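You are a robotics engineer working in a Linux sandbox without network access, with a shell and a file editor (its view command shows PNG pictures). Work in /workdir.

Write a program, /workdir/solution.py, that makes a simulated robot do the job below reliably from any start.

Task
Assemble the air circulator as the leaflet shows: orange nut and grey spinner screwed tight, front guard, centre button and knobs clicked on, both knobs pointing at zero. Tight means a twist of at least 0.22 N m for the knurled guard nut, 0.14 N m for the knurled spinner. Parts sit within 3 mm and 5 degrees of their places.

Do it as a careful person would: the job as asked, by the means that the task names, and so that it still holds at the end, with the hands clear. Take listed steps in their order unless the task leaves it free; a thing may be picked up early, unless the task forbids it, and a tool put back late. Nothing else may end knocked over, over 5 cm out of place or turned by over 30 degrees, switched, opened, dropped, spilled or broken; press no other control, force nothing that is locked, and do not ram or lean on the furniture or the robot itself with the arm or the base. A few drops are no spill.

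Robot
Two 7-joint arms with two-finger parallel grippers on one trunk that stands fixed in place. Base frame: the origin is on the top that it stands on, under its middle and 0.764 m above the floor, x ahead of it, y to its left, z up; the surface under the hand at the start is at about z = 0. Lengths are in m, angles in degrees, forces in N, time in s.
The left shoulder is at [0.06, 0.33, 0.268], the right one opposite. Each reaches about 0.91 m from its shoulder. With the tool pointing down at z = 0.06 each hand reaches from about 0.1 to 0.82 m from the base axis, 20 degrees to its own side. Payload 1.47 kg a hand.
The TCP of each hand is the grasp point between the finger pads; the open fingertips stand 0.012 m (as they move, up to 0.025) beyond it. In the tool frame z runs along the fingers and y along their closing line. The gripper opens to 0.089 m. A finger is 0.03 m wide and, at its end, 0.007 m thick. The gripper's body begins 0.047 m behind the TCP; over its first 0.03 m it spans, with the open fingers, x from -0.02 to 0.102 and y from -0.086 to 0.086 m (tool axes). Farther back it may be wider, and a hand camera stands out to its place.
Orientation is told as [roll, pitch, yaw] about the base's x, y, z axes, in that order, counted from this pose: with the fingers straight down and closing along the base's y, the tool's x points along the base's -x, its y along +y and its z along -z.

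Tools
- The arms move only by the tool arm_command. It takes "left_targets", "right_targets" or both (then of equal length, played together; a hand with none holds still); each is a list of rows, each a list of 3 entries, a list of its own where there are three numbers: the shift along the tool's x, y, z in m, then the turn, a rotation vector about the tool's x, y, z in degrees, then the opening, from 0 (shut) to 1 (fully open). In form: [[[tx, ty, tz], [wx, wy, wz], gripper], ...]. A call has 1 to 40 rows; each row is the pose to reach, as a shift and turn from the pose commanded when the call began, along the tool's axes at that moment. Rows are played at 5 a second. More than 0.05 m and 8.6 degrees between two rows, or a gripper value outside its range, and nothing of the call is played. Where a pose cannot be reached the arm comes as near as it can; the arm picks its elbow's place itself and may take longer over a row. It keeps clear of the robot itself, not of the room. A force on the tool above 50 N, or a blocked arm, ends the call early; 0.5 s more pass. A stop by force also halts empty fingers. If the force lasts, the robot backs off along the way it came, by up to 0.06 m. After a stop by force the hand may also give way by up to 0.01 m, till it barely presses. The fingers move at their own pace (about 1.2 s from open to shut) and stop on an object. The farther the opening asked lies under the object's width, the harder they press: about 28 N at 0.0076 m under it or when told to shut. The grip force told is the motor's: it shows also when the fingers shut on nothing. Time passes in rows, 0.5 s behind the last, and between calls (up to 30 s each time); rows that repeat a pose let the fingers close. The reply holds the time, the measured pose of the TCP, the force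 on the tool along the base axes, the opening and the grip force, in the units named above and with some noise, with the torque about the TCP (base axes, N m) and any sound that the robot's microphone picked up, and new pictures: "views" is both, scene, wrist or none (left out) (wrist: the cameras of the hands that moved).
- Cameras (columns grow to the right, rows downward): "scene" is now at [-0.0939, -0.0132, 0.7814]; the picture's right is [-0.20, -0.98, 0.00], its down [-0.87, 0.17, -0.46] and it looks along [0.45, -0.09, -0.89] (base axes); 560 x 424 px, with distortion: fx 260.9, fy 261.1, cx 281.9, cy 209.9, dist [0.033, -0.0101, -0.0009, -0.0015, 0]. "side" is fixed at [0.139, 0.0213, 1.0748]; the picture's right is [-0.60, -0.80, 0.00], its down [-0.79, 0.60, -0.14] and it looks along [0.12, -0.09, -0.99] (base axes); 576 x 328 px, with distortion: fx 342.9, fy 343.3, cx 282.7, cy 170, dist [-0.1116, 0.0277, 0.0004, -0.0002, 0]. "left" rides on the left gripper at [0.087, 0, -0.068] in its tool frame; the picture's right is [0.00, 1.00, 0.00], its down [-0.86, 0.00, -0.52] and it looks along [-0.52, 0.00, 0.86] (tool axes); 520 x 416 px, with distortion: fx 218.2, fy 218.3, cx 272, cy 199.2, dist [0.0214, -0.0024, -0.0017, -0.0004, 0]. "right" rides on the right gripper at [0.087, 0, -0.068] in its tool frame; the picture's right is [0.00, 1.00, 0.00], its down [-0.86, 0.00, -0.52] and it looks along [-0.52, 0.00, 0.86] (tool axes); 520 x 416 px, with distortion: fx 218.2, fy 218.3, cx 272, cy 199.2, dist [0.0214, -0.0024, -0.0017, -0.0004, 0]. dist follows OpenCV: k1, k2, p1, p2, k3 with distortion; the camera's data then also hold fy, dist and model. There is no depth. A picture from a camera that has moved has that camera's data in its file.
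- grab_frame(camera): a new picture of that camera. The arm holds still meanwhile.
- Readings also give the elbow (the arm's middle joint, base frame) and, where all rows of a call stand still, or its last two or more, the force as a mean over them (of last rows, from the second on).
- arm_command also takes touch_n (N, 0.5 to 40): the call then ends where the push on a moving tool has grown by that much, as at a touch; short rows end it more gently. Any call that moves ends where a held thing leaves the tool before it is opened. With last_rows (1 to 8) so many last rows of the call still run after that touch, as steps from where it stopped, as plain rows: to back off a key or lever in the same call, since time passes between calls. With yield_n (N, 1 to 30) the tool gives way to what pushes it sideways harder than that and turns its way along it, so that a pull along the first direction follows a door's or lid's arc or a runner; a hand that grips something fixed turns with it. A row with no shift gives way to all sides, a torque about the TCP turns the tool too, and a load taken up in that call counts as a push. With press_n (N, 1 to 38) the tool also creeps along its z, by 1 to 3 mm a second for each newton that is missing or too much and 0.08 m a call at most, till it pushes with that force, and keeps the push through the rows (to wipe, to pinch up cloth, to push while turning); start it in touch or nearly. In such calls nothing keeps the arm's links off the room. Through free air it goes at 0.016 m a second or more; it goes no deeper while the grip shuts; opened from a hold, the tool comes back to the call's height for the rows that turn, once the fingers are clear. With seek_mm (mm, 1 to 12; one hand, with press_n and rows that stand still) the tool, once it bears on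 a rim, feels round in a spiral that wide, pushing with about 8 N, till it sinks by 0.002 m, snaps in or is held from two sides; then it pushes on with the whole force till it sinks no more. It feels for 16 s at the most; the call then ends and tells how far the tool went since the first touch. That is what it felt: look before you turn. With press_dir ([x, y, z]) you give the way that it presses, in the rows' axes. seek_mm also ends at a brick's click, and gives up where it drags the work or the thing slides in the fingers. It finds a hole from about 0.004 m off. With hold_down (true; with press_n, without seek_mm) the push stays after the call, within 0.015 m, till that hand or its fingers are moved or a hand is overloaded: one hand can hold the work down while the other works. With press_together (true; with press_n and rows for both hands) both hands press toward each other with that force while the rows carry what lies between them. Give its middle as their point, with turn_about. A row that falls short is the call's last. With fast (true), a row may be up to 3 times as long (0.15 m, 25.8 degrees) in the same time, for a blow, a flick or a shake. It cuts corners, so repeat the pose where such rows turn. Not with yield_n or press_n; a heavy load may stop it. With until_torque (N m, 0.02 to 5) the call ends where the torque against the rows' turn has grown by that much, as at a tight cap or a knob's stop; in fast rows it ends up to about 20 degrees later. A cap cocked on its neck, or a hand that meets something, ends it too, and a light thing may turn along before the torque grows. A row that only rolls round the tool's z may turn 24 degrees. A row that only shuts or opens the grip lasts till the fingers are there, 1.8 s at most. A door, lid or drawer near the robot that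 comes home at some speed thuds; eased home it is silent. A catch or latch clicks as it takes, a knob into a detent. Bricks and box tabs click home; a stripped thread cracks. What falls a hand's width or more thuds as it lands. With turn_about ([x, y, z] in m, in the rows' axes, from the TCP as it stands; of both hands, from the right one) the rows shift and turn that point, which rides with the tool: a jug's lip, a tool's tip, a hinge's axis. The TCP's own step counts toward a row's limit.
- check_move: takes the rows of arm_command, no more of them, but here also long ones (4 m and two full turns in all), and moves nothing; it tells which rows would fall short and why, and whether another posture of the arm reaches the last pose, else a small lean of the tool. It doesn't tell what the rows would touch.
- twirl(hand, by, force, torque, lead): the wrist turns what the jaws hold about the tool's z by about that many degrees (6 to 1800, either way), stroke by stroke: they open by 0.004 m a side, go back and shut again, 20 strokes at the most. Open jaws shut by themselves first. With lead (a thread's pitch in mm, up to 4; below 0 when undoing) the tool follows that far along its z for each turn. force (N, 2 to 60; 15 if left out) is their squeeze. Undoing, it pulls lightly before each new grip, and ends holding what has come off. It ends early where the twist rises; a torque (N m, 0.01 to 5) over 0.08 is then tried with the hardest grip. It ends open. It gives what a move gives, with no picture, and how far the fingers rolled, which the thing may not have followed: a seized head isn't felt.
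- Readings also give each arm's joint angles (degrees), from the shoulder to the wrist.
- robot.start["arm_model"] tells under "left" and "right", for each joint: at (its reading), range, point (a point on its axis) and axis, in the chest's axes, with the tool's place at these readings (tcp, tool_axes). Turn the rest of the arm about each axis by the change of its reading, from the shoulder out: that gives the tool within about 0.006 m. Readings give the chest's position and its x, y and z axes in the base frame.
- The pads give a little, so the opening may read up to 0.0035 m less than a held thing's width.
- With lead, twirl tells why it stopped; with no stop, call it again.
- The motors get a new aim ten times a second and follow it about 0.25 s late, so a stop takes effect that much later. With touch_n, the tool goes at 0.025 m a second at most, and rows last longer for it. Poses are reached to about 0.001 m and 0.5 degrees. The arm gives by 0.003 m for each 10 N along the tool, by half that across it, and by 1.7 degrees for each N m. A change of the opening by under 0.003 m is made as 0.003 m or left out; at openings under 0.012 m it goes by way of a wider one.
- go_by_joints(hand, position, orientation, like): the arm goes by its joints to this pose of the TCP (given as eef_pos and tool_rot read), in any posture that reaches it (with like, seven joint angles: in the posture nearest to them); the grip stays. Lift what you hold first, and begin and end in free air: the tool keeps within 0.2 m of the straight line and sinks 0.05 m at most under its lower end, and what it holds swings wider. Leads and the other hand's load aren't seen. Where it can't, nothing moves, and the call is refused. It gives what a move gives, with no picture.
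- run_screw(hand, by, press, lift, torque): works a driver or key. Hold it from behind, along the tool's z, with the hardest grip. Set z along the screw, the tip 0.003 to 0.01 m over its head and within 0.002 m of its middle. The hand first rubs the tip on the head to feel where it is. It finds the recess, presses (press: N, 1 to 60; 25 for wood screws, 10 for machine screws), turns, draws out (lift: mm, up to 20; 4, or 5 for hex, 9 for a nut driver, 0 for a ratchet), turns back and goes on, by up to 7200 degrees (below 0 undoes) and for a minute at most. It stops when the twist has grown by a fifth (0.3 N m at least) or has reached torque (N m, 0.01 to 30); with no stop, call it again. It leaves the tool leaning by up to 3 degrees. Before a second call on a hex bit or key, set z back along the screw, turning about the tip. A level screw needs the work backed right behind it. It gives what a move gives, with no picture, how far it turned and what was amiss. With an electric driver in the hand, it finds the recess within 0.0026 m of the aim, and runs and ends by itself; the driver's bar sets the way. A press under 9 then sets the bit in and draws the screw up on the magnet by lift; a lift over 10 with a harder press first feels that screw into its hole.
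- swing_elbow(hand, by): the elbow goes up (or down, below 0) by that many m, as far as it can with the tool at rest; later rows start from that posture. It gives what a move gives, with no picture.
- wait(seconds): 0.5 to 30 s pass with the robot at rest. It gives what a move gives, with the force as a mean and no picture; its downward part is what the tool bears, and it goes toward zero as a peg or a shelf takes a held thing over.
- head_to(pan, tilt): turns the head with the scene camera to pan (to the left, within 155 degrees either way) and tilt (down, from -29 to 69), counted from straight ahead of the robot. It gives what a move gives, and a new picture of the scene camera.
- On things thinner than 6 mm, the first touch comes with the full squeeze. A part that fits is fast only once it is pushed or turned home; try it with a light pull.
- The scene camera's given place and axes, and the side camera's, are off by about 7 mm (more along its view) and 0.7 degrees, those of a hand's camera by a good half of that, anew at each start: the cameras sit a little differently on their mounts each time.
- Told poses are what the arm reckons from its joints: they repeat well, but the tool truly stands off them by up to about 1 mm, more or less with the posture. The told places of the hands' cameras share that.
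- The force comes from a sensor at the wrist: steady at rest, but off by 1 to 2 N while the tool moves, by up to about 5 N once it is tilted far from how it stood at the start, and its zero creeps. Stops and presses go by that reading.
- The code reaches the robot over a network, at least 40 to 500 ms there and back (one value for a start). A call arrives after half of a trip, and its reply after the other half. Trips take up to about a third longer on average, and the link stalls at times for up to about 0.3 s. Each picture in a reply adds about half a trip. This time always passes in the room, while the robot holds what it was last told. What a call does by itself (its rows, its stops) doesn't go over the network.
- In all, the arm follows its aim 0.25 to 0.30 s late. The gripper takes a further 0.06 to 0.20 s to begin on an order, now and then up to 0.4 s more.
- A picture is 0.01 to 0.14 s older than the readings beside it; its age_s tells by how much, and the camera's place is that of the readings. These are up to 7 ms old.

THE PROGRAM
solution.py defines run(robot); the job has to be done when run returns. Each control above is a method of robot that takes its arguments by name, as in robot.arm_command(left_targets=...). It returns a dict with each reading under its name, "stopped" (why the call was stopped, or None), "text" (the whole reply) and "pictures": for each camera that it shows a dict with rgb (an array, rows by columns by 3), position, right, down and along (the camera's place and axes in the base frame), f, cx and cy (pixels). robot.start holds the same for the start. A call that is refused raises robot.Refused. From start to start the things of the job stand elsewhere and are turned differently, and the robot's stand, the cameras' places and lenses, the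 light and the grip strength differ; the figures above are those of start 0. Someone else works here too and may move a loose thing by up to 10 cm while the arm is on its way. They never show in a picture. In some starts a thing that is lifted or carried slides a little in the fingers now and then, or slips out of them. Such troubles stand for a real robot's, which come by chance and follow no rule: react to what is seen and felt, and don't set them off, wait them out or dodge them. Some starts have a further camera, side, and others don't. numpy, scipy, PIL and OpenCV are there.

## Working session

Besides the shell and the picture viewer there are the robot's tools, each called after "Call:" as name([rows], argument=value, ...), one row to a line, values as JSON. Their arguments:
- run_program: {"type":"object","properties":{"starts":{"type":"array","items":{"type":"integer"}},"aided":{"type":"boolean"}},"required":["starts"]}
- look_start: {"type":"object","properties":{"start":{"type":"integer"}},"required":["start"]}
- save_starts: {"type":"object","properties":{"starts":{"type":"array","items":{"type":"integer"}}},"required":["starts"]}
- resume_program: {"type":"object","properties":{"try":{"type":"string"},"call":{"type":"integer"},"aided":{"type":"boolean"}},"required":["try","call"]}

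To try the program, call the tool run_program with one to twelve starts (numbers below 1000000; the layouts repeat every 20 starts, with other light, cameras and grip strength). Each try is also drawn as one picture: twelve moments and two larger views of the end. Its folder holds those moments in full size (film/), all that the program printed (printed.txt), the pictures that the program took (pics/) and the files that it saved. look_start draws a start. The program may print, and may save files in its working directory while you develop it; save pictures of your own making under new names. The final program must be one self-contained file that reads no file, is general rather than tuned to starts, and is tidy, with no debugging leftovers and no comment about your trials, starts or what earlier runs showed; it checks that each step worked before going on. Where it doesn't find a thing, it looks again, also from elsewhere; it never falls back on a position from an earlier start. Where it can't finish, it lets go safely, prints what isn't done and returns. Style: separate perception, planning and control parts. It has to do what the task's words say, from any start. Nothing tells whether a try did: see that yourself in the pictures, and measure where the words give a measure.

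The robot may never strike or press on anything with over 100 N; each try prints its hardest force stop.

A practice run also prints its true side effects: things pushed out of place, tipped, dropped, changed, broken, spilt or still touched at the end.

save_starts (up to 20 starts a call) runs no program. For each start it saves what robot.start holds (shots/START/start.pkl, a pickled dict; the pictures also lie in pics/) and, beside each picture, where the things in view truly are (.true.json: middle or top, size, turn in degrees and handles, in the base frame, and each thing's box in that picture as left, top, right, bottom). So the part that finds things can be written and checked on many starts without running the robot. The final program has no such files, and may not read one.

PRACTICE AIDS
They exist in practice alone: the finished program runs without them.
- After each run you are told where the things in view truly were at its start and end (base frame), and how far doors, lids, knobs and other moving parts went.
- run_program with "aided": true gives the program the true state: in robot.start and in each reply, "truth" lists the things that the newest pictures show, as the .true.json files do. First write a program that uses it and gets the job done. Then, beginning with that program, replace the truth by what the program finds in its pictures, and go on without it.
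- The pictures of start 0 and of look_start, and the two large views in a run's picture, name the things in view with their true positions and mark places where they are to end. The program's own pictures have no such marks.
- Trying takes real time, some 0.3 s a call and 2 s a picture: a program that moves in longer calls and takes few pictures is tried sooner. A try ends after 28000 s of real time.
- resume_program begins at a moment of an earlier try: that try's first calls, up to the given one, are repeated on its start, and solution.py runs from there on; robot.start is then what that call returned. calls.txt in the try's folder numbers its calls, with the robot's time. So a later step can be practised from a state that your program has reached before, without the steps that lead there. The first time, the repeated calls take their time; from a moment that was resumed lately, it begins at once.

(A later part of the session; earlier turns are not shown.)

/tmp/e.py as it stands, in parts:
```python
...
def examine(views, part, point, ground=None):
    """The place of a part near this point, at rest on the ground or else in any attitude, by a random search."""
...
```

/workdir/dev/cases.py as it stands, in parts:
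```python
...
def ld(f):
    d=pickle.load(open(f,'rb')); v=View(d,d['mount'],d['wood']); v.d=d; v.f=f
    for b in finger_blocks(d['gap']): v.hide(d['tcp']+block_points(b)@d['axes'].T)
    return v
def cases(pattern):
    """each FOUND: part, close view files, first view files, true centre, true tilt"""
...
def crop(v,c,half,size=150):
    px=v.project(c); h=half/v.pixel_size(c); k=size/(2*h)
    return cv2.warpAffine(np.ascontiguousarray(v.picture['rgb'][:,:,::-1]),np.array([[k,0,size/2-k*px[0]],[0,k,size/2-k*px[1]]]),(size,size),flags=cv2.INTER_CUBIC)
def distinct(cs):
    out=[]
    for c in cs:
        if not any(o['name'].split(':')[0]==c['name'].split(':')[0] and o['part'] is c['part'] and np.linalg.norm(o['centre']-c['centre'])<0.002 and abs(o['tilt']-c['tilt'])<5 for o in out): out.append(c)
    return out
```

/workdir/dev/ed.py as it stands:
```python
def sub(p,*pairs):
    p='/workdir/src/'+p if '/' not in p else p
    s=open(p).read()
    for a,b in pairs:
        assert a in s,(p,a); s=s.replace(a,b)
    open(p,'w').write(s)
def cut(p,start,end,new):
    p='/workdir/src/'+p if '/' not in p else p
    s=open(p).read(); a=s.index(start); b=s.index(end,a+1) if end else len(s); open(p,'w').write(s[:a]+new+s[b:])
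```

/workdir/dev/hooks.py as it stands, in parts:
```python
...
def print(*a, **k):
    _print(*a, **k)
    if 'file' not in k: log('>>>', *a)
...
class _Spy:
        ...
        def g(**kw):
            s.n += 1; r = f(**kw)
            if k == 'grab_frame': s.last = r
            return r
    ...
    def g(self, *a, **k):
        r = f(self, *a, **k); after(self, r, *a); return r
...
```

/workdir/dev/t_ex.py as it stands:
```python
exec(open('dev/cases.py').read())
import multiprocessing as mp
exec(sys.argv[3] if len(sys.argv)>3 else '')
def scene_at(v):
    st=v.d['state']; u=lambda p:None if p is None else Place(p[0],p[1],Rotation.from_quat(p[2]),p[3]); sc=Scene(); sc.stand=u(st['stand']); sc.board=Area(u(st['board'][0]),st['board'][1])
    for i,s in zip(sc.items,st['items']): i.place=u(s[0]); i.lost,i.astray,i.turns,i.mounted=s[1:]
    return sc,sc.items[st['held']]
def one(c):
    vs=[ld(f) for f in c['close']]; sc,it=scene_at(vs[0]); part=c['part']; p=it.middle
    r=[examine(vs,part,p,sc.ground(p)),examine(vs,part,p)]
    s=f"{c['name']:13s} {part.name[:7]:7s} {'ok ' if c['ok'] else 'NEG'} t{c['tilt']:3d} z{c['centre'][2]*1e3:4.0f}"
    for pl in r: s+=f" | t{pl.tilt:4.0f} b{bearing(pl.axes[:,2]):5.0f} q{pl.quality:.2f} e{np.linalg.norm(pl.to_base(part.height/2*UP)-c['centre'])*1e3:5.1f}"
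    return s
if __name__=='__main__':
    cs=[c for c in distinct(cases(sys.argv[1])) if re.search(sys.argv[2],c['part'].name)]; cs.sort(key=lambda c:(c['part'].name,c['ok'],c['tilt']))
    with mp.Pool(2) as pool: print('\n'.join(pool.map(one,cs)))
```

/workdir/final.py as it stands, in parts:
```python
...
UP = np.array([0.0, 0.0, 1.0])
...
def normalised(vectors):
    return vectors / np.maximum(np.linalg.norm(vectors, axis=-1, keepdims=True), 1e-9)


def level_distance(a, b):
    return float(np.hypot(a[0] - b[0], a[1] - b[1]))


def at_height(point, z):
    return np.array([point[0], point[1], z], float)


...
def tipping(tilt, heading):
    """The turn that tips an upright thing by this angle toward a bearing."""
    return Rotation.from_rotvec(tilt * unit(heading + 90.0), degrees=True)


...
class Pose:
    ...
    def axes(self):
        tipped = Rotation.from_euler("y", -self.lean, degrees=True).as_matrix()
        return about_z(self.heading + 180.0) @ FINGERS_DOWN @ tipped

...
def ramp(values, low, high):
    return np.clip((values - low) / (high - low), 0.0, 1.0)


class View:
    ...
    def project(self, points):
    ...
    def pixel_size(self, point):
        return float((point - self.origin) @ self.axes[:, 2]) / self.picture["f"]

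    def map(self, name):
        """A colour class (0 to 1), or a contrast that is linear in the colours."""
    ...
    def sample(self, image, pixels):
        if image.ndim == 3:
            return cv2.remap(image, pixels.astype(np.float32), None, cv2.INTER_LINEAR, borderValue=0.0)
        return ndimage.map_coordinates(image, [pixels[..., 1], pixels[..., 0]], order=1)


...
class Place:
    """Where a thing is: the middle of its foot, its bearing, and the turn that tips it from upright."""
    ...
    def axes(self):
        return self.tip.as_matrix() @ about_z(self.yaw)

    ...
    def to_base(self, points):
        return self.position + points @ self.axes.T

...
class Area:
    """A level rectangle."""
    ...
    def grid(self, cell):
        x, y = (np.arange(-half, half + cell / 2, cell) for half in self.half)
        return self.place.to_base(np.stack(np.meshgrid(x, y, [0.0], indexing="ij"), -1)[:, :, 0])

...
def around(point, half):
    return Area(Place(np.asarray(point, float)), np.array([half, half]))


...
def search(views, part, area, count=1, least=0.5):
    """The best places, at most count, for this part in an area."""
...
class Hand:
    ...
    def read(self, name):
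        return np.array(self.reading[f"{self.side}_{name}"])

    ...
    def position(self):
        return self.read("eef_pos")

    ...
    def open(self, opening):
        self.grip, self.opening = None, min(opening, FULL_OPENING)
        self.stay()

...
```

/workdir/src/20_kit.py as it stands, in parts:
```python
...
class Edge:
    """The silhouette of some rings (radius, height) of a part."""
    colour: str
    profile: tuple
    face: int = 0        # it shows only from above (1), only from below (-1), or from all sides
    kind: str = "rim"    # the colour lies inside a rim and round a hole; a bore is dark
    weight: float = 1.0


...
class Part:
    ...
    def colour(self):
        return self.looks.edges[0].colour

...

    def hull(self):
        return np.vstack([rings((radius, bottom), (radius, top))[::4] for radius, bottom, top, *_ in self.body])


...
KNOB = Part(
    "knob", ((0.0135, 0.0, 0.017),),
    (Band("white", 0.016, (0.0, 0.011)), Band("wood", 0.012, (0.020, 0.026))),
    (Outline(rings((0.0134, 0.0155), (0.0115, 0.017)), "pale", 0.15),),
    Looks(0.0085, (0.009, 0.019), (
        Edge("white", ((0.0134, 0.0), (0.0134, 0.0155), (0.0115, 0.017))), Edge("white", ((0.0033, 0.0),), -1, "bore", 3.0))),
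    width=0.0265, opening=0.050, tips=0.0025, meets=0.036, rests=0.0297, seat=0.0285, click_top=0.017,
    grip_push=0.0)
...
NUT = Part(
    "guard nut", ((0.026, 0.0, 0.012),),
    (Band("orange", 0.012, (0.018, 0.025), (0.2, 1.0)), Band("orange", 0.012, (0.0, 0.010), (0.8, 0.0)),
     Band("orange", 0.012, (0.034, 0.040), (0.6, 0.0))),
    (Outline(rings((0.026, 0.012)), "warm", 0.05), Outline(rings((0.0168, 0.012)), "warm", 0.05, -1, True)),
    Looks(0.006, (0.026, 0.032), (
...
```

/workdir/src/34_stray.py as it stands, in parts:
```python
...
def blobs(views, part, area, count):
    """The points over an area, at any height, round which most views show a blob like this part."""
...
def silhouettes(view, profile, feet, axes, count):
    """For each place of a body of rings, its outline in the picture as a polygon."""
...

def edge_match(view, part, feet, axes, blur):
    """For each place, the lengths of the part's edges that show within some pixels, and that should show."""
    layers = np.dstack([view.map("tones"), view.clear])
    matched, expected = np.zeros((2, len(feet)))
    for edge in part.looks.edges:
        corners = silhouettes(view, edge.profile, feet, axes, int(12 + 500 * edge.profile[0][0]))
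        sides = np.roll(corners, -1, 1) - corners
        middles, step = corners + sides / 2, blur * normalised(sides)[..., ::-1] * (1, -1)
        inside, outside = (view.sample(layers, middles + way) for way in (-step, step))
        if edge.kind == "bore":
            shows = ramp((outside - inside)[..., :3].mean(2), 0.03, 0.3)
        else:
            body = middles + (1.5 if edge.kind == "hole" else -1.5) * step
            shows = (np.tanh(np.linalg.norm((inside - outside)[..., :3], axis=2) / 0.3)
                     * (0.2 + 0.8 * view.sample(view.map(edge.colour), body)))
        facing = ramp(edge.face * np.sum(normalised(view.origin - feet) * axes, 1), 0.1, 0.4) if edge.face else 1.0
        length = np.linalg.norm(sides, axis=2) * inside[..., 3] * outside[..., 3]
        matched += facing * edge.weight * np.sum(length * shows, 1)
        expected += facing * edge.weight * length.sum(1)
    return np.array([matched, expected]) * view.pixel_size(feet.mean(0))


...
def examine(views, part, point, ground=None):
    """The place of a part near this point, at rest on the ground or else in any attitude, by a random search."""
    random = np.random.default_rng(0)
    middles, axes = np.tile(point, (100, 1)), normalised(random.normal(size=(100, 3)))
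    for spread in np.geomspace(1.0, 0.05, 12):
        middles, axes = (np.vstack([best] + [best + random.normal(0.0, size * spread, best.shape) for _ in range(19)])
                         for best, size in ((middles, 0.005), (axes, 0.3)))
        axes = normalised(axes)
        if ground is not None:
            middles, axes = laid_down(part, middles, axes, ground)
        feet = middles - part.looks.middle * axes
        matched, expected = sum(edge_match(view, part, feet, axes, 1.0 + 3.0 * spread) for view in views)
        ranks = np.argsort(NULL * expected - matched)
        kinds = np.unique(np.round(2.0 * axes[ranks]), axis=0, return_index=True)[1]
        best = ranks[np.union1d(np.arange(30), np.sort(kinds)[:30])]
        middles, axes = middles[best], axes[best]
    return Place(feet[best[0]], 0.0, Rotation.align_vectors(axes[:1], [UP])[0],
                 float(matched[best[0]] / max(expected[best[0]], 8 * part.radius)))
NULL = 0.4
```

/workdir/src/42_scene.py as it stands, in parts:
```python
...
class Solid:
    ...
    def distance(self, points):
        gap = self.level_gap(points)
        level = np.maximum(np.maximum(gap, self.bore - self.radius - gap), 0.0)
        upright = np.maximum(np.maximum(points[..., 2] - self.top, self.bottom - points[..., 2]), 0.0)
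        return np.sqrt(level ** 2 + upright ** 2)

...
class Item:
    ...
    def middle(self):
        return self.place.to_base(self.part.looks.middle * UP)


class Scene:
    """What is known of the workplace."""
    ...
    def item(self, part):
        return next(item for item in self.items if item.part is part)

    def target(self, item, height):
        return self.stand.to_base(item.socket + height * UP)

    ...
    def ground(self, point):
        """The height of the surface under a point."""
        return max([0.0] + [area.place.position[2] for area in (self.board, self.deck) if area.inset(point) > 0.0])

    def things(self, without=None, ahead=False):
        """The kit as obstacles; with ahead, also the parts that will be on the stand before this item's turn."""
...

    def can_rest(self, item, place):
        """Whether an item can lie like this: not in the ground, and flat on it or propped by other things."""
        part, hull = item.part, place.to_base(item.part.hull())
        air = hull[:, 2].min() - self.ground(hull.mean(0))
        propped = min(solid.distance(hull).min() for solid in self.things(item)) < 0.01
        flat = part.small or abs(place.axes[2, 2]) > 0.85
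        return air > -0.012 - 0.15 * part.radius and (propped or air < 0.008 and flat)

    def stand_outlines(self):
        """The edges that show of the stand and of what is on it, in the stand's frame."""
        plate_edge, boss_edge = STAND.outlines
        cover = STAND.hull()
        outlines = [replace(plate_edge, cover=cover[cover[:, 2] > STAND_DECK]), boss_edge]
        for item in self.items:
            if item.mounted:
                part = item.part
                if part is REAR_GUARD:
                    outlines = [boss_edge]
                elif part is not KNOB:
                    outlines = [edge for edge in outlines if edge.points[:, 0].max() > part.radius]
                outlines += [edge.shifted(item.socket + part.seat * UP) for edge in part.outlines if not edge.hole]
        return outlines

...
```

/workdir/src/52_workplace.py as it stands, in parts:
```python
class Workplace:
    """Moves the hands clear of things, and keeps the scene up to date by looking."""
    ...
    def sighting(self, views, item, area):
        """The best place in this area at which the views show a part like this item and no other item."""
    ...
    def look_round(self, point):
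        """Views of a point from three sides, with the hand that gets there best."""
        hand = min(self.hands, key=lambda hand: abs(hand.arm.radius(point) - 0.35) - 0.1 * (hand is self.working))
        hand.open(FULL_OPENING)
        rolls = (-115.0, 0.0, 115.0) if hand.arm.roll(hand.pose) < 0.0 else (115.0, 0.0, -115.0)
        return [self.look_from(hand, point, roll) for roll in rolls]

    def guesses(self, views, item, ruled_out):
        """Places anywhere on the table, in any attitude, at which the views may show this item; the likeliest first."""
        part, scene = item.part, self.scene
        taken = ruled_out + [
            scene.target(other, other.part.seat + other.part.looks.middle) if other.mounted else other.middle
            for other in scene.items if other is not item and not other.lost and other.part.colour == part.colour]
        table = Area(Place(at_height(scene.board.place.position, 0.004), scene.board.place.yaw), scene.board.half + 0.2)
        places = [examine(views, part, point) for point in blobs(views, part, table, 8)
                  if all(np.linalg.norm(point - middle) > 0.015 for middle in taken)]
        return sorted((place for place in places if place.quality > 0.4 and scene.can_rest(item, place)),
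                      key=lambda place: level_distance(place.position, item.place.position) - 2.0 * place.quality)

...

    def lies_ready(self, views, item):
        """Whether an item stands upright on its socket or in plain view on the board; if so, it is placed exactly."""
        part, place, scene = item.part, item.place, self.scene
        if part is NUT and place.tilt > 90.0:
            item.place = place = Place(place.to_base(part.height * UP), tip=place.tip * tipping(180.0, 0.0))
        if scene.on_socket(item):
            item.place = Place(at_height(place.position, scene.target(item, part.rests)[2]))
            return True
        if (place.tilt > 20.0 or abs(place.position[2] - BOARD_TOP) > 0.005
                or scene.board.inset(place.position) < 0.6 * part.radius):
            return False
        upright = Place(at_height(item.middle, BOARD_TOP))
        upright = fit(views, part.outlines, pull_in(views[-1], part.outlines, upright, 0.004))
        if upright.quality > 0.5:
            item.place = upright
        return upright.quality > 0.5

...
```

```bash
cd /workdir && cat dev/ed.py; cat > /tmp/e1.py <<'EOF'
exec(open('dev/ed.py').read())
sub('src/20_kit.py',
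('''    face: int = 0        # it shows only from above (1), only from below (-1), or from all sides
''','''    face: int = 0        # it lies on the top (1) or on the foot (-1), and shows only where that is turned up
'''),
('''        Edge("white", ((0.0134, 0.0), (0.0134, 0.0155), (0.0115, 0.017))), Edge("white", ((0.0033, 0.0),), -1, "bore", 3.0))),
''','''        Edge("white", ((0.0134, 0.0), (0.0134, 0.0155), (0.0115, 0.017))), Edge("white", ((0.0128, 0.0165),), 1),
        Edge("white", ((0.0134, 0.0),), -1), Edge("white", ((0.0033, 0.0),), -1, "bore", 3.0))),
'''))
sub('src/34_stray.py',
('''            shows = ramp((outside - inside)[..., :3].mean(2), 0.03, 0.3)
''','''            shows = ramp((outside - inside)[..., :3].mean(2), 0.03, 0.3)
            facing = ramp(edge.face * np.sum(normalised(view.origin - feet) * axes, 1), 0.1, 0.4)
'''),
('''        facing = ramp(edge.face * np.sum(normalised(view.origin - feet) * axes, 1), 0.1, 0.4) if edge.face else 1.0
''','''            facing = ramp(edge.face * axes[:, 2], 0.3, 0.8) if edge.face else 1.0
'''),
('NULL * expected','0.4 * expected'),('NULL = 0.4\n',''))
EOF
python /tmp/e1.py; tail -3 src/34_stray.py; OMP_NUM_THREADS=1 python dev/t_ex.py '051_*' 'knob|nut|rotor|front'
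```

```text
def sub(p,*pairs):
    p='/workdir/src/'+p if '/' not in p else p
    s=open(p).read()
    for a,b in pairs:
        assert a in s,(p,a); s=s.replace(a,b)
    open(p,'w').write(s)
def cut(p,start,end,new):
    p='/workdir/src/'+p if '/' not in p else p
    s=open(p).read(); a=s.index(start); b=s.index(end,a+1) if end else len(s); open(p,'w').write(s[:a]+new+s[b:])
        middles, axes = middles[best], axes[best]
    return Place(feet[best[0]], 0.0, Rotation.align_vectors(axes[:1], [UP])[0],
                 float(matched[best[0]] / max(expected[best[0]], 8 * part.radius)))
051/142:774   front g ok  t  0 z  38 | t   0 b    0 q0.70 e  0.4 | t   1 b  116 q0.70 e  1.1
051/147:664   front g ok  t  0 z  38 | t   0 b    0 q0.71 e  0.7 | t   1 b   83 q0.72 e  0.8
051/142:470   guard n ok  t  0 z 115 | t  86 b -173 q0.51 e 53.5 | t   1 b -138 q0.83 e  1.5
051/145:434   guard n ok  t  0 z  15 | t 180 b    0 q0.91 e  1.0 | t 179 b   67 q0.91 e  1.0
051/146:417   guard n ok  t  0 z 108 | t  86 b  -89 q0.58 e 48.2 | t 176 b  138 q0.86 e  1.6
051/146:483   guard n ok  t  0 z 108 | t  86 b  172 q0.62 e 45.4 | t 177 b -167 q0.82 e  1.7
051/146:550   guard n ok  t  0 z 108 | t  86 b  171 q0.57 e 46.2 | t 177 b  -26 q0.85 e  1.5
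051/146:613   guard n ok  t  0 z  15 | t   0 b    0 q0.89 e  1.8 | t 178 b  110 q0.90 e  1.8
051/147:355   guard n ok  t  0 z  15 | t 180 b    0 q0.93 e  0.5 | t 179 b  159 q0.93 e  0.6
051/148:452   guard n ok  t  0 z 115 | t  86 b  147 q0.48 e 52.8 | t   0 b -138 q0.85 e  1.9
051/149:530   guard n ok  t  0 z  15 | t   0 b    0 q0.76 e  1.3 | t 178 b  -13 q0.76 e  1.3
051/151:414   guard n ok  t  0 z 115 | t  86 b  133 q0.43 e 52.7 | t 178 b  175 q0.83 e  1.8
051/145:377   guard n ok  t 20 z 116 | t  86 b   43 q0.59 e 53.4 | t  19 b  119 q0.90 e  1.9
051/143:144   knob    NEG t 84 z  22 | t  86 b    9 q0.56 e112.9 | t  80 b   -1 q0.64 e105.8
051/140:142   knob    ok  t  0 z  44 | t  86 b  -54 q0.46 e 24.3 | t   4 b  -72 q0.78 e  1.8
051/140:190   knob    ok  t  0 z  18 | t   0 b    0 q0.80 e  1.9 | t   1 b  -82 q0.80 e  2.0
051/142:158   knob    ok  t  0 z  18 | t   0 b    0 q0.80 e  1.5 | t   3 b  133 q0.81 e  1.5
051/144:216   knob    ok  t  0 z  18 | t   0 b    0 q0.79 e  0.7 | t   8 b  114 q0.81 e  1.3
051/150:183   knob    ok  t 84 z  22 | t  86 b  -40 q0.77 e  1.2 | t  86 b  -40 q0.81 e  2.9
051/150:234   knob    ok  t 84 z  22 | t  86 b   72 q0.75 e  1.5 | t  22 b   66 q0.66 e  2.6
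051/150:278   knob    ok  t 84 z  22 | t  86 b   73 q0.74 e  1.9 | t  21 b   63 q0.67 e  3.0
051/150:323   knob    ok  t 84 z  22 | t  86 b   59 q0.71 e  1.7 | t  78 b   59 q0.79 e  4.7
051/150:366   knob    ok  t 84 z  22 | t  86 b   87 q0.75 e  1.9 | t  16 b   88 q0.71 e  3.0
051/150:426   knob    ok  t 84 z  22 | t  86 b  -65 q0.74 e  3.9 | t  12 b  122 q0.64 e  2.3
051/144:376   knob    ok  t 90 z  22 | t  86 b   27 q0.67 e  1.4 | t  95 b   23 q0.68 e  3.1
051/144:434   knob    ok  t 90 z  22 | t  86 b  175 q0.74 e  1.6 | t 104 b  -13 q0.77 e  4.2
051/150:137   knob    ok  t 90 z  22 | t  86 b   95 q0.66 e  1.8 | t  23 b  126 q0.65 e  1.8
051/141:141   knob    ok  t161 z  21 | t 180 b    0 q0.66 e  5.0 | t 165 b  170 q0.93 e  2.5
051/141:233   knob    ok  t180 z  18 | t 180 b    0 q0.87 e  1.2 | t 180 b  150 q0.87 e  1.9
051/144:160   knob    ok  t180 z  18 | t 180 b    0 q0.87 e  1.9 | t 179 b -177 q0.88 e  2.1
051/150:499   knob    ok  t180 z  18 | t 180 b    0 q0.90 e  1.5 | t 178 b -175 q0.91 e  1.4
051/140:693   rotor   ok  t  0 z  22 | t   0 b    0 q0.68 e  4.4 | t   0 b   61 q0.69 e  5.0
051/148:626   rotor   ok  t  0 z  22 | t   0 b    0 q0.70 e  5.3 | t   1 b  100 q0.71 e  5.3
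051/148:582   rotor   ok  t  7 z 158 | t 180 b    0 q0.29 e108.6 | t   6 b   52 q0.68 e  5.0
051/140:636   rotor   ok  t 20 z 136 | t 180 b    0 q0.25 e 86.3 | t  19 b  -82 q0.66 e  3.4
051/142:577   rotor   ok  t180 z  22 | t   0 b    0 q0.64 e  4.5 | t   0 b   16 q0.65 e  4.5
051/148:816   rotor   ok  t180 z  22 | t   0 b    0 q0.68 e  4.8 | t   2 b  103 q0.70 e  5.4
```

```bash
cd /workdir && cat > /tmp/e2.py <<'EOF'
exec(open('dev/ed.py').read())
cut('52_workplace.py','    def guesses(','    def lies_ready(','''    def attitude(self, views, item, point):
        """An item's place near a point: at rest on the ground, unless it shows much better otherwise; or None."""
        scene, part = self.scene, item.part
        resting, free = examine(views, part, point, scene.ground(point)), examine(views, part, point)
        options = [(place.quality + bonus, place) for place, bonus in ((resting, 0.15), (free, 0.0))
                   if np.linalg.norm(part.middle(place) - point) < 0.012 + 0.6 * part.radius and scene.admits(item, place)]
        return max(options, key=lambda option: option[0])[1] if options else None

    def guesses(self, views, item, ruled_out):
        """Places anywhere on the table, in any attitude, at which the views may show this item; the likeliest first."""
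        part, scene = item.part, self.scene
        table = Area(Place(at_height(scene.board.place.position, 0.004), scene.board.place.yaw), scene.board.half + 0.2)
        places = [self.attitude(views, item, point) for point in blobs(views, part, table, 8)
                  if all(np.linalg.norm(point - middle) > 0.015 for middle in ruled_out)]
        return sorted((place for place in places if place is not None and place.quality > 0.4),
                      key=lambda place: level_distance(place.position, item.place.position) - 2.0 * scene.credit(item, place))

    def sightings(self, item):
        """Places at which close views show a lost item, with those views: near its last place, at the stand, anywhere."""
        part, last, views, ruled_out = item.part, item.place.position, [], []
        for more in (lambda: self.look_round(at_height(last, np.clip(last[2] + 0.15, 0.19, 0.3))),
                     lambda: self.look_round(at_height(self.scene.stand.position, 0.3)), self.tour):
            views += more()
            for guess in self.guesses(views, item, ruled_out)[:2]:
                ruled_out.append(part.middle(guess))
                before, item.place = item.place, guess
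                close = self.look_round(item.middle + (0.09 + part.radius) * UP)
                item.place, place = before, self.attitude(close, item, ruled_out[-1])
                if place is not None and place.quality > 0.5:
                    yield place, close

    def find(self, item):
        """Looks for a lost item till it shows beyond doubt; failing that, takes the best that was seen."""
        part, last, found = item.part, item.place, []
        for place, views in self.sightings(item):
            found.append((self.scene.credit(item, place), place, views))
            if found[-1][0] > 0.54:
                break
        if found:
            _, place, views = max(found, key=lambda sighting: sighting[0])
            shift = np.linalg.norm(part.middle(place) - part.middle(last))
            reversed_on_side = shift < 0.015 and abs(last.tilt - 90.0) < 20.0 and place.axes[:, 2] @ last.axes[:, 2] < -0.8
            item.place = part.turned_over(place) if reversed_on_side or part is NUT and place.tilt > 90.0 else place
            item.lost, item.astray = False, not self.lies_ready(views, item) or item.astray and shift < 0.008

''')
sub('52_workplace.py',('''        if part is NUT and place.tilt > 90.0:
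            item.place = place = Place(place.to_base(part.height * UP), tip=place.tip * tipping(180.0, 0.0))
''',''))
sub('20_kit.py',('''    def hull(self):''','''    def middle(self, place):
        return place.to_base(self.looks.middle * UP)

    def turned_over(self, place):
        return replace(place, position=place.to_base(self.height * UP), tip=place.tip * tipping(180.0, 0.0))

    def hull(self):'''))
sub('42_scene.py',('''        return self.place.to_base(self.part.looks.middle * UP)
''','''        return self.part.middle(self.place)
'''))
cut('42_scene.py','    def can_rest(','    def stand_outlines(','''    def others(self, item):
        """The parts and places of the other items, as far as these are known."""
        return [(other.part, Place(self.target(other, other.part.seat)) if other.mounted else other.place)
                for other in self.items if other is not item and not other.lost]

    def admits(self, item, place):
        """Whether an item can lie like this: not in the ground or in another item, and flat or else propped."""
        part, hull = item.part, place.to_base(item.part.hull())
        air = hull[:, 2].min() - self.ground(hull.mean(0))
        propped = min(solid.distance(hull).min() for solid in self.things(item)) < 0.01
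        flat = part.small or abs(place.axes[2, 2]) > 0.85
        taken = any(np.linalg.norm(other.middle(at) - part.middle(place)) < 0.012 for other, at in self.others(item)
                    if other.colour == part.colour or other is KNOB)
        return air > -0.012 - 0.15 * part.radius and (propped or air < 0.008 and flat) and not taken

    def credit(self, item, place):
        """How sure a sighting is: less so against another item of the same colour."""
        middle = item.part.middle(place)
        return place.quality - 0.15 * any(other.colour == item.part.colour and level_distance(middle, at.position) < other.radius
                                          for other, at in self.others(item))

''')
EOF
python /tmp/e2.py
cat > dev/t_guess.py <<'EOF'
exec(open('dev/cases.py').read())
import multiprocessing as mp
def scene_at(v):
    st=v.d['state']; u=lambda p:None if p is None else Place(p[0],p[1],Rotation.from_quat(p[2]),p[3]); sc=Scene(); sc.stand=u(st['stand']); sc.board=Area(u(st['board'][0]),st['board'][1])
    for i,s in zip(sc.items,st['items']): i.place=u(s[0]); i.lost,i.astray,i.turns,i.mounted=s[1:]
    return sc,sc.items[st['held']]
def one(c):
    vs=[ld(f) for f in c['first']]; sc,it=scene_at(vs[0]); part=c['part']; w=Workplace.__new__(Workplace); w.scene=sc
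    t0=time.process_time(); g=w.guesses(vs,it,[]); t0=time.process_time()-t0
    s=f"{c['name']:13s} {part.name[:7]:7s} {'ok ' if c['ok'] else 'NEG'} t{c['tilt']:3d} z{c['centre'][2]*1e3:4.0f} d{level_distance(it.place.position,c['centre'])*1e3:4.0f} {t0:3.0f}s"
    err=lambda pl:np.linalg.norm(pl.to_base(part.height/2*UP)-c['centre'])*1e3
    bad=not g or err(g[0])>15
    for pl in g[:3]: s+=f" | t{pl.tilt:4.0f} q{pl.quality:.2f} e{err(pl):4.0f}"
    vs=[ld(f) for f in c['close']]; sc,it=scene_at(vs[0]); w.scene=sc; pl=w.attitude(vs,it,it.middle)
    s+=' => '+('None' if pl is None else f"t{pl.tilt:4.0f} q{pl.quality:.2f} c{sc.credit(it,pl):.2f} e{err(pl):4.1f}")
    bad|=pl is None or err(pl)>6 or abs(pl.tilt-c['tilt'])>15 and not (part is NUT and abs(180-pl.tilt-c['tilt'])<15)
    return s+(' <<<' if bad else ''), bad or len(g)>1
if __name__=='__main__':
    cs=[c for c in distinct(cases(sys.argv[1])) if re.search(sys.argv[2],c['part'].name)]; cs.sort(key=lambda c:(c['part'].name,c['ok'],c['tilt']))
    with mp.Pool(2) as pool: r=pool.map(one,cs)
    print('\n'.join(s for s,b in r if b)); print(len(r))
EOF
time OMP_NUM_THREADS=1 python dev/t_guess.py '051_*' .
```

```text
051/142:878   centre  ok  t  0 z  17 d   1   9s | t   0 q0.88 e   2 | t  86 q0.52 e 325 | t  91 q0.56 e 177 => t   0 q0.90 c0.90 e 1.5
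051/147:769   centre  ok  t  0 z 182 d   8   9s | t   5 q0.95 e   2 | t  78 q0.63 e  34 | t  86 q0.56 e 321 => t   7 q0.94 c0.94 e 2.2
051/142:470   guard n ok  t  0 z 115 d   1  13s | t   2 q0.90 e   1 | t  84 q0.62 e  66 | t 121 q0.71 e 271 => t   1 q0.83 c0.83 e 1.5
051/145:434   guard n ok  t  0 z  15 d   2   5s | t 180 q0.91 e   1 => t 180 q0.91 c0.91 e 1.0 <<<
051/146:417   guard n ok  t  0 z 108 d  12  15s | t   8 q0.93 e   3 | t  86 q0.71 e  47 | t  48 q0.77 e 287 => t 176 q0.86 c0.86 e 1.6 <<<
051/146:483   guard n ok  t  0 z 108 d   9  15s | t   5 q0.84 e   2 | t  45 q0.76 e 287 | t 114 q0.69 e 180 => t 177 q0.82 c0.82 e 1.7 <<<
051/146:550   guard n ok  t  0 z 108 d  33  14s | t   3 q0.86 e   2 | t  90 q0.76 e  28 | t  68 q0.68 e 209 => t 177 q0.85 c0.85 e 1.5 <<<
051/146:613   guard n ok  t  0 z  15 d   3  10s | t 180 q0.90 e   2 | t  86 q0.62 e 356 | t  86 q0.51 e 177 => t   0 q0.89 c0.89 e 1.8
051/147:355   guard n ok  t  0 z  15 d   6  15s | t   0 q0.92 e   1 | t  41 q0.77 e 358 | t  80 q0.58 e  87 => t 180 q0.93 c0.93 e 0.5 <<<
051/148:452   guard n ok  t  0 z 115 d   2  11s | t   2 q0.92 e   2 | t  49 q0.83 e 308 | t  99 q0.62 e  65 => t   0 q0.85 c0.85 e 1.9
051/149:530   guard n ok  t  0 z  15 d  39  14s | t 180 q0.86 e   1 | t  86 q0.71 e 371 | t  86 q0.65 e 343 => t   0 q0.76 c0.76 e 1.3
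051/151:414   guard n ok  t  0 z 115 d   3  14s | t 178 q0.91 e   2 | t  49 q0.77 e 279 | t  86 q0.58 e 213 => t 178 q0.83 c0.83 e 1.8 <<<
051/145:377   guard n ok  t 20 z 116 d   8  15s | t 164 q0.93 e   2 | t  86 q0.74 e  55 | t  57 q0.78 e 277 => t  19 q0.90 c0.90 e 1.9
051/143:144   knob    NEG t 84 z  22 d  29  15s | t 140 q0.59 e 128 | t   0 q0.54 e   6 | t  86 q0.56 e  96 => t  86 q0.56 c0.41 e112.9 <<<
051/140:142   knob    ok  t  0 z  44 d   6  15s | t   2 q0.93 e   2 | t  86 q0.66 e 164 | t  86 q0.62 e 153 => t   4 q0.78 c0.78 e 1.8
051/140:190   knob    ok  t  0 z  18 d   2  14s | t   0 q0.85 e   2 | t 112 q0.72 e 144 | t  86 q0.66 e 126 => t   0 q0.80 c0.80 e 1.9
051/142:158   knob    ok  t  0 z  18 d  19  14s | t   0 q0.94 e   3 | t 139 q0.58 e 129 | t  63 q0.61 e 268 => t   0 q0.80 c0.80 e 1.5
051/144:216   knob    ok  t  0 z  18 d 128  14s | t  86 q0.74 e 125 => None <<<
051/150:183   knob    ok  t 84 z  22 d   4  13s | t  86 q0.85 e   1 | t  69 q0.60 e 142 | t  83 q0.59 e 144 => t  86 q0.77 c0.77 e 1.2
051/150:234   knob    ok  t 84 z  22 d   1  13s | t  86 q0.81 e   2 | t 138 q0.65 e 157 | t  86 q0.77 e 131 => t  86 q0.75 c0.75 e 1.5
051/150:278   knob    ok  t 84 z  22 d   7  15s | t  86 q0.84 e   2 | t 139 q0.64 e 174 | t  86 q0.57 e 162 => t  86 q0.74 c0.74 e 1.9
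051/150:323   knob    ok  t 84 z  22 d   5  14s | t  86 q0.81 e   2 | t 139 q0.64 e 172 | t  86 q0.58 e 163 => t  86 q0.71 c0.71 e 1.7
051/150:366   knob    ok  t 84 z  22 d   1  15s | t   0 q0.63 e   6 | t  49 q0.61 e 170 | t  86 q0.57 e 162 => t  86 q0.75 c0.75 e 1.9
051/150:426   knob    ok  t 84 z  22 d   1  14s | t   0 q0.64 e   5 | t  49 q0.46 e 231 | t  86 q0.41 e 240 => t  86 q0.74 c0.74 e 3.9
051/141:141   knob    ok  t161 z  21 d  43  17s | t 180 q0.93 e   5 | t 137 q0.59 e 206 | t  86 q0.72 e 120 => t 165 q0.93 c0.93 e 2.5
051/141:233   knob    ok  t180 z  18 d   1  17s | t 180 q0.90 e   2 | t  86 q0.41 e  80 => t 180 q0.87 c0.87 e 1.2
051/144:160   knob    ok  t180 z  18 d  83  16s | t 180 q0.97 e   2 | t 153 q0.61 e 181 | t  86 q0.54 e 227 => t 180 q0.87 c0.87 e 1.9
051/150:499   knob    ok  t180 z  18 d   4  14s | t 180 q0.93 e   1 | t  86 q0.60 e 117 | t  86 q0.58 e  93 => t 180 q0.90 c0.90 e 1.5
051/148:626   rotor   ok  t  0 z  22 d   4   6s | t   0 q0.70 e   5 | t   0 q0.41 e 300 => t   0 q0.70 c0.70 e 5.3
051/142:577   rotor   ok  t180 z  22 d  78   6s | t   0 q0.69 e   4 => t   0 q0.64 c0.64 e 4.5 <<<
051/148:816   rotor   ok  t180 z  22 d 171  10s | t   0 q0.74 e   3 => t   0 q0.68 c0.68 e 4.8 <<<
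051/151:788   spinner NEG t  0 z  19 d   6  11s | t   0 q0.77 e   2 | t   0 q0.45 e 275 => None <<<
051/140:1072  spinner ok  t  0 z  19 d   1  11s | t   0 q0.77 e   1 | t 110 q0.63 e 165 | t 138 q0.66 e 255 => t   0 q0.65 c0.65 e 0.7
051/140:1250  spinner ok  t  0 z  19 d   8  10s | t   0 q0.79 e   1 | t  86 q0.44 e 152 | t  86 q0.44 e 152 => t   0 q0.63 c0.63 e 1.9
051/140:1348  spinner ok  t  0 z  19 d   4  10s | t   0 q0.80 e   1 | t  86 q0.44 e 279 => t   0 q0.66 c0.66 e 0.6
051/140:1409  spinner ok  t  0 z  19 d   9   9s | t   0 q0.79 e   1 | t  86 q0.44 e 300 => t   0 q0.63 c0.63 e 1.8
051/149:731   spinner ok  t  0 z 155 d   3   9s | t   5 q0.81 e   1 | t 146 q0.65 e 508 | t  86 q0.46 e 352 => t   6 q0.79 c0.79 e 0.9
051/149:850   spinner ok  t  0 z  19 d   0   9s | t   0 q0.76 e   1 | t  86 q0.56 e 352 | t  86 q0.56 e 352 => t   0 q0.62 c0.62 e 1.0
051/149:1009  spinner ok  t  0 z  19 d  12  10s | t   0 q0.77 e   1 | t  69 q0.53 e 136 | t  86 q0.57 e 363 => t   0 q0.62 c0.62 e 1.0
051/149:1128  spinner ok  t  0 z  19 d  11  10s | t   0 q0.79 e   1 | t 143 q0.74 e 344 => t   0 q0.61 c0.61 e 1.0
051/149:1252  spinner ok  t  0 z  19 d   2  10s | t   0 q0.77 e   2 | t  86 q0.48 e 186 => t   0 q0.66 c0.66 e 1.8
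051/149:1387  spinner ok  t  0 z  19 d  20  11s | t   0 q0.80 e   1 | t  86 q0.62 e 384 => t   0 q0.55 c0.55 e 1.3
051/149:1450  spinner ok  t  0 z  19 d  15  11s | t   0 q0.76 e   1 | t  86 q0.57 e 366 | t  86 q0.57 e 366 => t   0 q0.62 c0.62 e 0.8
051/151:671   spinner ok  t  0 z  19 d   0  10s | t   0 q0.75 e   1 | t  86 q0.47 e 216 | t  86 q0.46 e 238 => t   0 q0.62 c0.62 e 1.4
051/151:738   spinner ok  t  0 z  19 d   6  10s | t   0 q0.73 e   2 | t  86 q0.47 e 169 => t   0 q0.61 c0.61 e 2.0
051/140:870   spinner ok  t 85 z  24 d   2  10s | t  86 q0.68 e   2 | t   0 q0.48 e 302 | t   0 q0.47 e 302 => t  86 q0.59 c0.59 e 1.7
051/140:981   spinner ok  t 85 z  24 d   4  11s | t  86 q0.71 e   2 | t  86 q0.45 e 248 | t  86 q0.43 e 227 => t  86 q0.67 c0.67 e 0.8
051/151:568   spinner ok  t 85 z  24 d 101  10s | t  86 q0.81 e   1 | t  84 q0.72 e 176 | t  86 q0.82 e 404 => t  86 q0.68 c0.68 e 1.1
051/151:626   spinner ok  t 85 z  24 d   2  10s | t  86 q0.80 e   1 | t 143 q0.51 e 251 | t  86 q0.50 e 286 => t  86 q0.66 c0.66 e 1.0
051/140:806   spinner ok  t147 z 136 d  40  10s | t 153 q0.87 e   1 | t  96 q0.64 e  61 => t 147 q0.86 c0.86 e 0.8
051/140:935   spinner ok  t180 z  19 d   3  10s | t 180 q0.79 e   2 | t  86 q0.46 e 251 | t  86 q0.44 e 227 => t 180 q0.75 c0.75 e 1.3
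86
real	8m50.266s
user	16m34.346s
sys	0m22.026s
```

```bash
cd /workdir && cat > /tmp/e3.py <<'EOF'
exec(open('dev/ed.py').read())
sub('42_scene.py',('''        taken = any(np.linalg.norm(other.middle(at) - part.middle(place)) < 0.012 for other, at in self.others(item)
                    if other.colour == part.colour or other is KNOB)
''','''        taken = any(np.linalg.norm(other.middle(at) - part.middle(place))
                    < (other.radius + part.radius / 2 if other.small and part.small else 0.012)
                    for other, at in self.others(item) if other.colour == part.colour or other is KNOB)
'''))
sub('52_workplace.py',('(0.09 + part.radius) * UP','(0.12 + part.radius) * UP'))
EOF
python /tmp/e3.py
cat > dev/t_fp.py <<'EOF'
exec(open('dev/t_guess.py').read().split("def one")[0])
def one(c):
    vs=[ld(f) for f in c['first']]; sc,it=scene_at(vs[0]); part=it.part; w=Workplace.__new__(Workplace); w.scene=sc; ims=[]
    for pl in w.guesses(vs,it,[]):
        m=part.middle(pl); e=np.linalg.norm(m-c['centre'])*1e3
        if e>15 and pl.quality>0.55:
            for k,v in enumerate(vs):
                im=crop(v,m,part.radius*2.5,125)
                px=silhouettes(v,part.looks.edges[0].profile,pl.position[None],pl.axes[:,2][None],24)[0]; h=part.radius*2.5/v.pixel_size(m)
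                cv2.polylines(im,[((px-v.project(m))*125/(2*h)+62.5).astype(np.int32)],True,(0,255,0),1)
                cv2.putText(im,[f"{c['name'][4:]} {part.name[:5]}",f"q{pl.quality:.2f} c{sc.credit(it,pl):.2f}",f"z{m[2]*1e3:.0f}"][k],(2,12),0,0.42,(0,255,255),1); ims.append(im)
    return ims
if __name__=='__main__':
    cs=[c for c in distinct(cases(sys.argv[1])) if re.search(sys.argv[2],c['name'])]
    with mp.Pool(2) as pool: r=sum(pool.map(one,cs),[])
    print(len(r)//3); tile(r[:96],12,'v/a.png')
EOF
time OMP_NUM_THREADS=1 python dev/t_fp.py '051_*' '144:216|143:144|140:190|150:234|151:568|149:1128|149:530|146:417|148:452|140:1072|147:769|140:806'
```

```text
26
real	1m12.972s
user	2m14.049s
sys	0m3.348s
```

View /workdir/v/a.png

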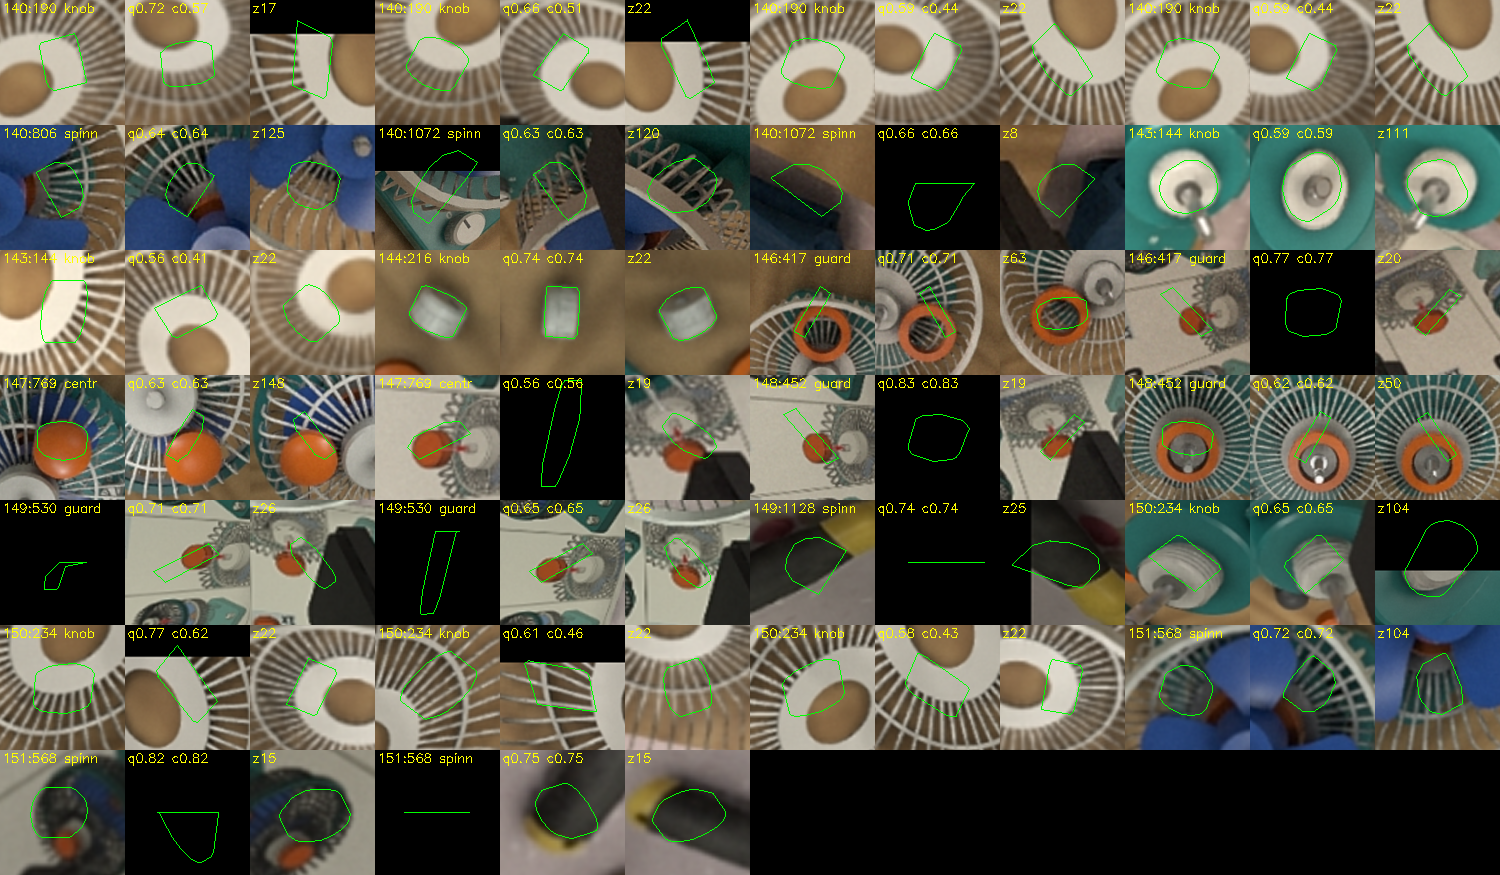

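```bash
cd /workdir && cat > /tmp/d.py <<'EOF'
exec(open('dev/t_guess.py').read().split("def one")[0])
c=[c for c in distinct(cases('051_*148')) if c['name'].endswith(':452')][0]
vs=[ld(f) for f in c['first']]; sc,it=scene_at(vs[0]); part=it.part; w=Workplace.__new__(Workplace); w.scene=sc
for pl in w.guesses(vs,it,[])[:3]:
    print(pl.position,pl.tilt,pl.quality)
    for v in vs: print('  ',edge_match(v,part,pl.position[None],pl.axes[:,2][None],1.15).ravel()*1e3, v.pixel_size(pl.position)*1e3, v.project(pl.position), v.sample(v.map('orange'),v.project(around(pl.position,0.02).grid(0.01))).round(1).ravel())
EOF
python /tmp/d.py
```

```text
[ 0.33 -0.07  0.11] 2.460900347542693 0.9210953879971298
   [264.65 281.46] 1.2236507938385148 [272.41 148.65] [0.  1.  1.  1.  1.  1.  0.  0.  0.  1.  1.  0.  0.  0.  1.  1.  0.8 0.  0.  1.  0.  1.  1.  1.  0.5]
   [246.55 279.1 ] 1.2256863641865585 [272.85 150.46] [1. 1. 1. 1. 0. 1. 0. 0. 0. 1. 1. 0. 0. 0. 1. 1. 0. 0. 1. 1. 0. 1. 1. 1. 0.]
   [263.54 280.55] 1.225601796050989 [270.77 150.75] [0.  1.  1.  1.  0.  1.  0.  0.  0.7 1.  1.  0.  0.  0.  1.  1.  0.  0.  0.  1.  1.  1.  1.  1.  0.4]
[0.6  0.01 0.01] 49.28002258551463 0.8325067804078505
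   [128.81 229.94] 1.5699116769018049 [ 85.85 118.73] [0. 0. 0. 0. 0. 0. 0. 0. 1. 0. 0. 0. 1. 1. 1. 0. 0. 0. 1. 1. 0. 0. 0. 0. 0.]
   [0. 0.] 1.0018307875902768 [ 413.36 -142.98] [0. 0. 0. 0. 0. 0. 0. 0. 0. 0. 0. 0. 0. 0. 0. 0. 0. 0. 0. 0. 0. 0. 0. 0. 0.]
   [61.21 66.57] 2.1449318344535606 [352.78 240.07] [0.  0.  0.  0.  0.  0.  0.  0.  0.  0.  0.  0.7 0.2 0.  0.  0.4 1.  1.  0.6 0.  0.2 1.  1.  1.  0. ]
[ 0.33 -0.07  0.05] 99.2922767345102 0.6191961832719881
   [ 78.42 143.5 ] 1.461329897568212 [272.91 136.36] [0.  0.9 1.  0.  0.  0.  1.  0.8 0.  0.  0.  1.  1.  0.  0.  0.  0.8 1.  0.2 0.  0.  0.  0.9 1.  1. ]
   [ 72.35 133.26] 1.4609758517790292 [271.79 137.19] [0. 0. 0. 1. 0. 0. 0. 0. 1. 0. 0. 0. 1. 1. 0. 1. 1. 1. 0. 0. 0. 0. 0. 0. 0.]
   [100.89 132.83] 1.4573589431173075 [271.23 136.4 ] [0.  0.  0.  0.  0.  0.8 1.  0.8 0.  0.  1.  1.  1.  1.  0.  0.  0.  0.  1.  1.  0.  0.  0.  0.5 1. ]
```

```bash
cd /workdir && cat > /tmp/e4.py <<'EOF'
exec(open('dev/ed.py').read())
sub('34_stray.py',('''def edge_match(''','''def evenly(polygons):
    """The same polygons, with their corners spread evenly round them."""
    count, size = polygons.shape[:2]
    loops, starts = np.concatenate([polygons, polygons[:, :1]], 1), 2.0 * np.arange(count)[:, None]
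    runs = np.cumsum(np.linalg.norm(np.diff(loops, axis=1, prepend=loops[:, :1]), axis=2), 1)
    runs = starts + runs / np.maximum(runs[:, -1:], 1e-9)
    return np.dstack([np.interp(starts + np.arange(size) / size, runs.ravel(), loops[..., k].ravel()) for k in (0, 1)])


def edge_match('''),
('corners = silhouettes(view, edge.profile, feet, axes, int(12 + 500 * edge.profile[0][0]))','corners = evenly(silhouettes(view, edge.profile, feet, axes, int(16 + 500 * edge.profile[0][0])))'))
sub('dev/t_guess.py',("part is NUT","part.name==NUT.name"))
EOF
python /tmp/e4.py; time OMP_NUM_THREADS=1 python dev/t_fp.py '051_*' '144:216|143:144|140:190|150:234|151:568|149:1128|149:530|146:417|148:452|140:1072|147:769|140:806'; OMP_NUM_THREADS=1 python dev/t_ex.py '051_*' 'knob|spinner|nut' | awk 'NR%2==0 || /NEG|knob/'
```

```text
9
051/145:434   guard n ok  t  0 z  15 | t   0 b    0 q0.91 e  1.0 | t   0 b   28 q0.91 e  1.1
051/146:483   guard n ok  t  0 z 108 | t  86 b -179 q0.41 e 46.5 | t 178 b -168 q0.84 e  1.8
051/146:613   guard n ok  t  0 z  15 | t   0 b    0 q0.90 e  1.8 | t 178 b  146 q0.90 e  1.9
051/148:452   guard n ok  t  0 z 115 | t  86 b  169 q0.42 e 53.4 | t 179 b  -67 q0.86 e  2.1
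051/151:414   guard n ok  t  0 z 115 | t  86 b   31 q0.37 e 55.0 | t 178 b  159 q0.84 e  1.7
051/143:144   knob    NEG t 84 z  22 | t  86 b   -1 q0.42 e105.1 | t 104 b  174 q0.47 e108.5
051/140:142   knob    ok  t  0 z  44 | t  86 b  -58 q0.43 e 25.0 | t   3 b  -78 q0.79 e  1.5
051/140:190   knob    ok  t  0 z  18 | t   0 b    0 q0.78 e  1.9 | t   6 b -130 q0.79 e  1.9
051/142:158   knob    ok  t  0 z  18 | t   0 b    0 q0.79 e  1.6 | t   4 b   94 q0.80 e  1.3
051/144:216   knob    ok  t  0 z  18 | t   0 b    0 q0.77 e  0.6 | t   8 b  136 q0.78 e  1.4
051/150:183   knob    ok  t 84 z  22 | t  86 b  -37 q0.74 e  1.1 | t  85 b  -38 q0.80 e  3.0
051/150:234   knob    ok  t 84 z  22 | t  86 b   71 q0.75 e  1.5 | t  20 b   77 q0.65 e  2.8
051/150:278   knob    ok  t 84 z  22 | t  86 b   71 q0.74 e  2.0 | t  22 b   92 q0.65 e  3.2
051/150:323   knob    ok  t 84 z  22 | t  86 b   59 q0.71 e  1.7 | t  81 b   64 q0.78 e  4.2
051/150:366   knob    ok  t 84 z  22 | t  86 b   87 q0.74 e  1.9 | t  14 b  103 q0.70 e  2.8
051/150:426   knob    ok  t 84 z  22 | t  86 b  121 q0.70 e  1.3 | t   9 b  121 q0.63 e  2.3
051/144:376   knob    ok  t 90 z  22 | t  86 b   23 q0.62 e  1.4 | t  92 b   19 q0.66 e  2.7
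051/144:434   knob    ok  t 90 z  22 | t  86 b  170 q0.71 e  1.4 | t 101 b   -4 q0.75 e  3.4
051/150:137   knob    ok  t 90 z  22 | t  86 b   91 q0.63 e  1.5 | t  26 b  111 q0.64 e  2.2
051/141:141   knob    ok  t161 z  21 | t 180 b    0 q0.64 e  4.9 | t 165 b  175 q0.93 e  2.5
051/141:233   knob    ok  t180 z  18 | t 180 b    0 q0.86 e  1.2 | t 180 b   38 q0.87 e  2.1
051/144:160   knob    ok  t180 z  18 | t 180 b    0 q0.87 e  2.1 | t 179 b  -78 q0.88 e  2.2
051/150:499   knob    ok  t180 z  18 | t 180 b    0 q0.90 e  1.4 | t 178 b -134 q0.91 e  1.8
051/151:788   spinner NEG t  0 z  19 | t  86 b  -76 q0.38 e180.5 | t  16 b  -28 q0.53 e177.2
051/140:1250  spinner ok  t  0 z  19 | t   0 b    0 q0.64 e  1.7 | t  33 b  170 q0.73 e  3.3
051/140:1409  spinner ok  t  0 z  19 | t   0 b    0 q0.64 e  1.7 | t  33 b  174 q0.74 e  3.8
051/149:850   spinner ok  t  0 z  19 | t   0 b    0 q0.63 e  0.9 | t  37 b  151 q0.73 e  2.7
051/149:1128  spinner ok  t  0 z  19 | t   0 b    0 q0.62 e  1.1 | t  38 b  148 q0.73 e  3.4
051/149:1387  spinner ok  t  0 z  19 | t   0 b    0 q0.56 e  1.4 | t  42 b  174 q0.65 e  3.6
051/151:671   spinner ok  t  0 z  19 | t   0 b    0 q0.63 e  1.3 | t  40 b  123 q0.73 e  3.2
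051/145:690   spinner ok  t 69 z 128 | t  86 b -160 q0.31 e 82.8 | t  96 b   44 q0.68 e  4.5
051/140:981   spinner ok  t 85 z  24 | t  86 b  -19 q0.65 e  1.1 | t  88 b  -19 q0.71 e  2.3
051/151:568   spinner ok  t 85 z  24 | t  86 b   -6 q0.66 e  1.0 | t  95 b  -12 q0.67 e  1.7
051/140:806   spinner ok  t147 z 136 | t  86 b   40 q0.41 e115.5 | t 158 b   98 q0.85 e  0.8
051/148:758   spinner ok  t180 z 112 | t  86 b   36 q0.38 e 59.9 | t 175 b   40 q0.89 e  2.3
real	1m31.848s
user	2m48.263s
sys	0m3.539s
```

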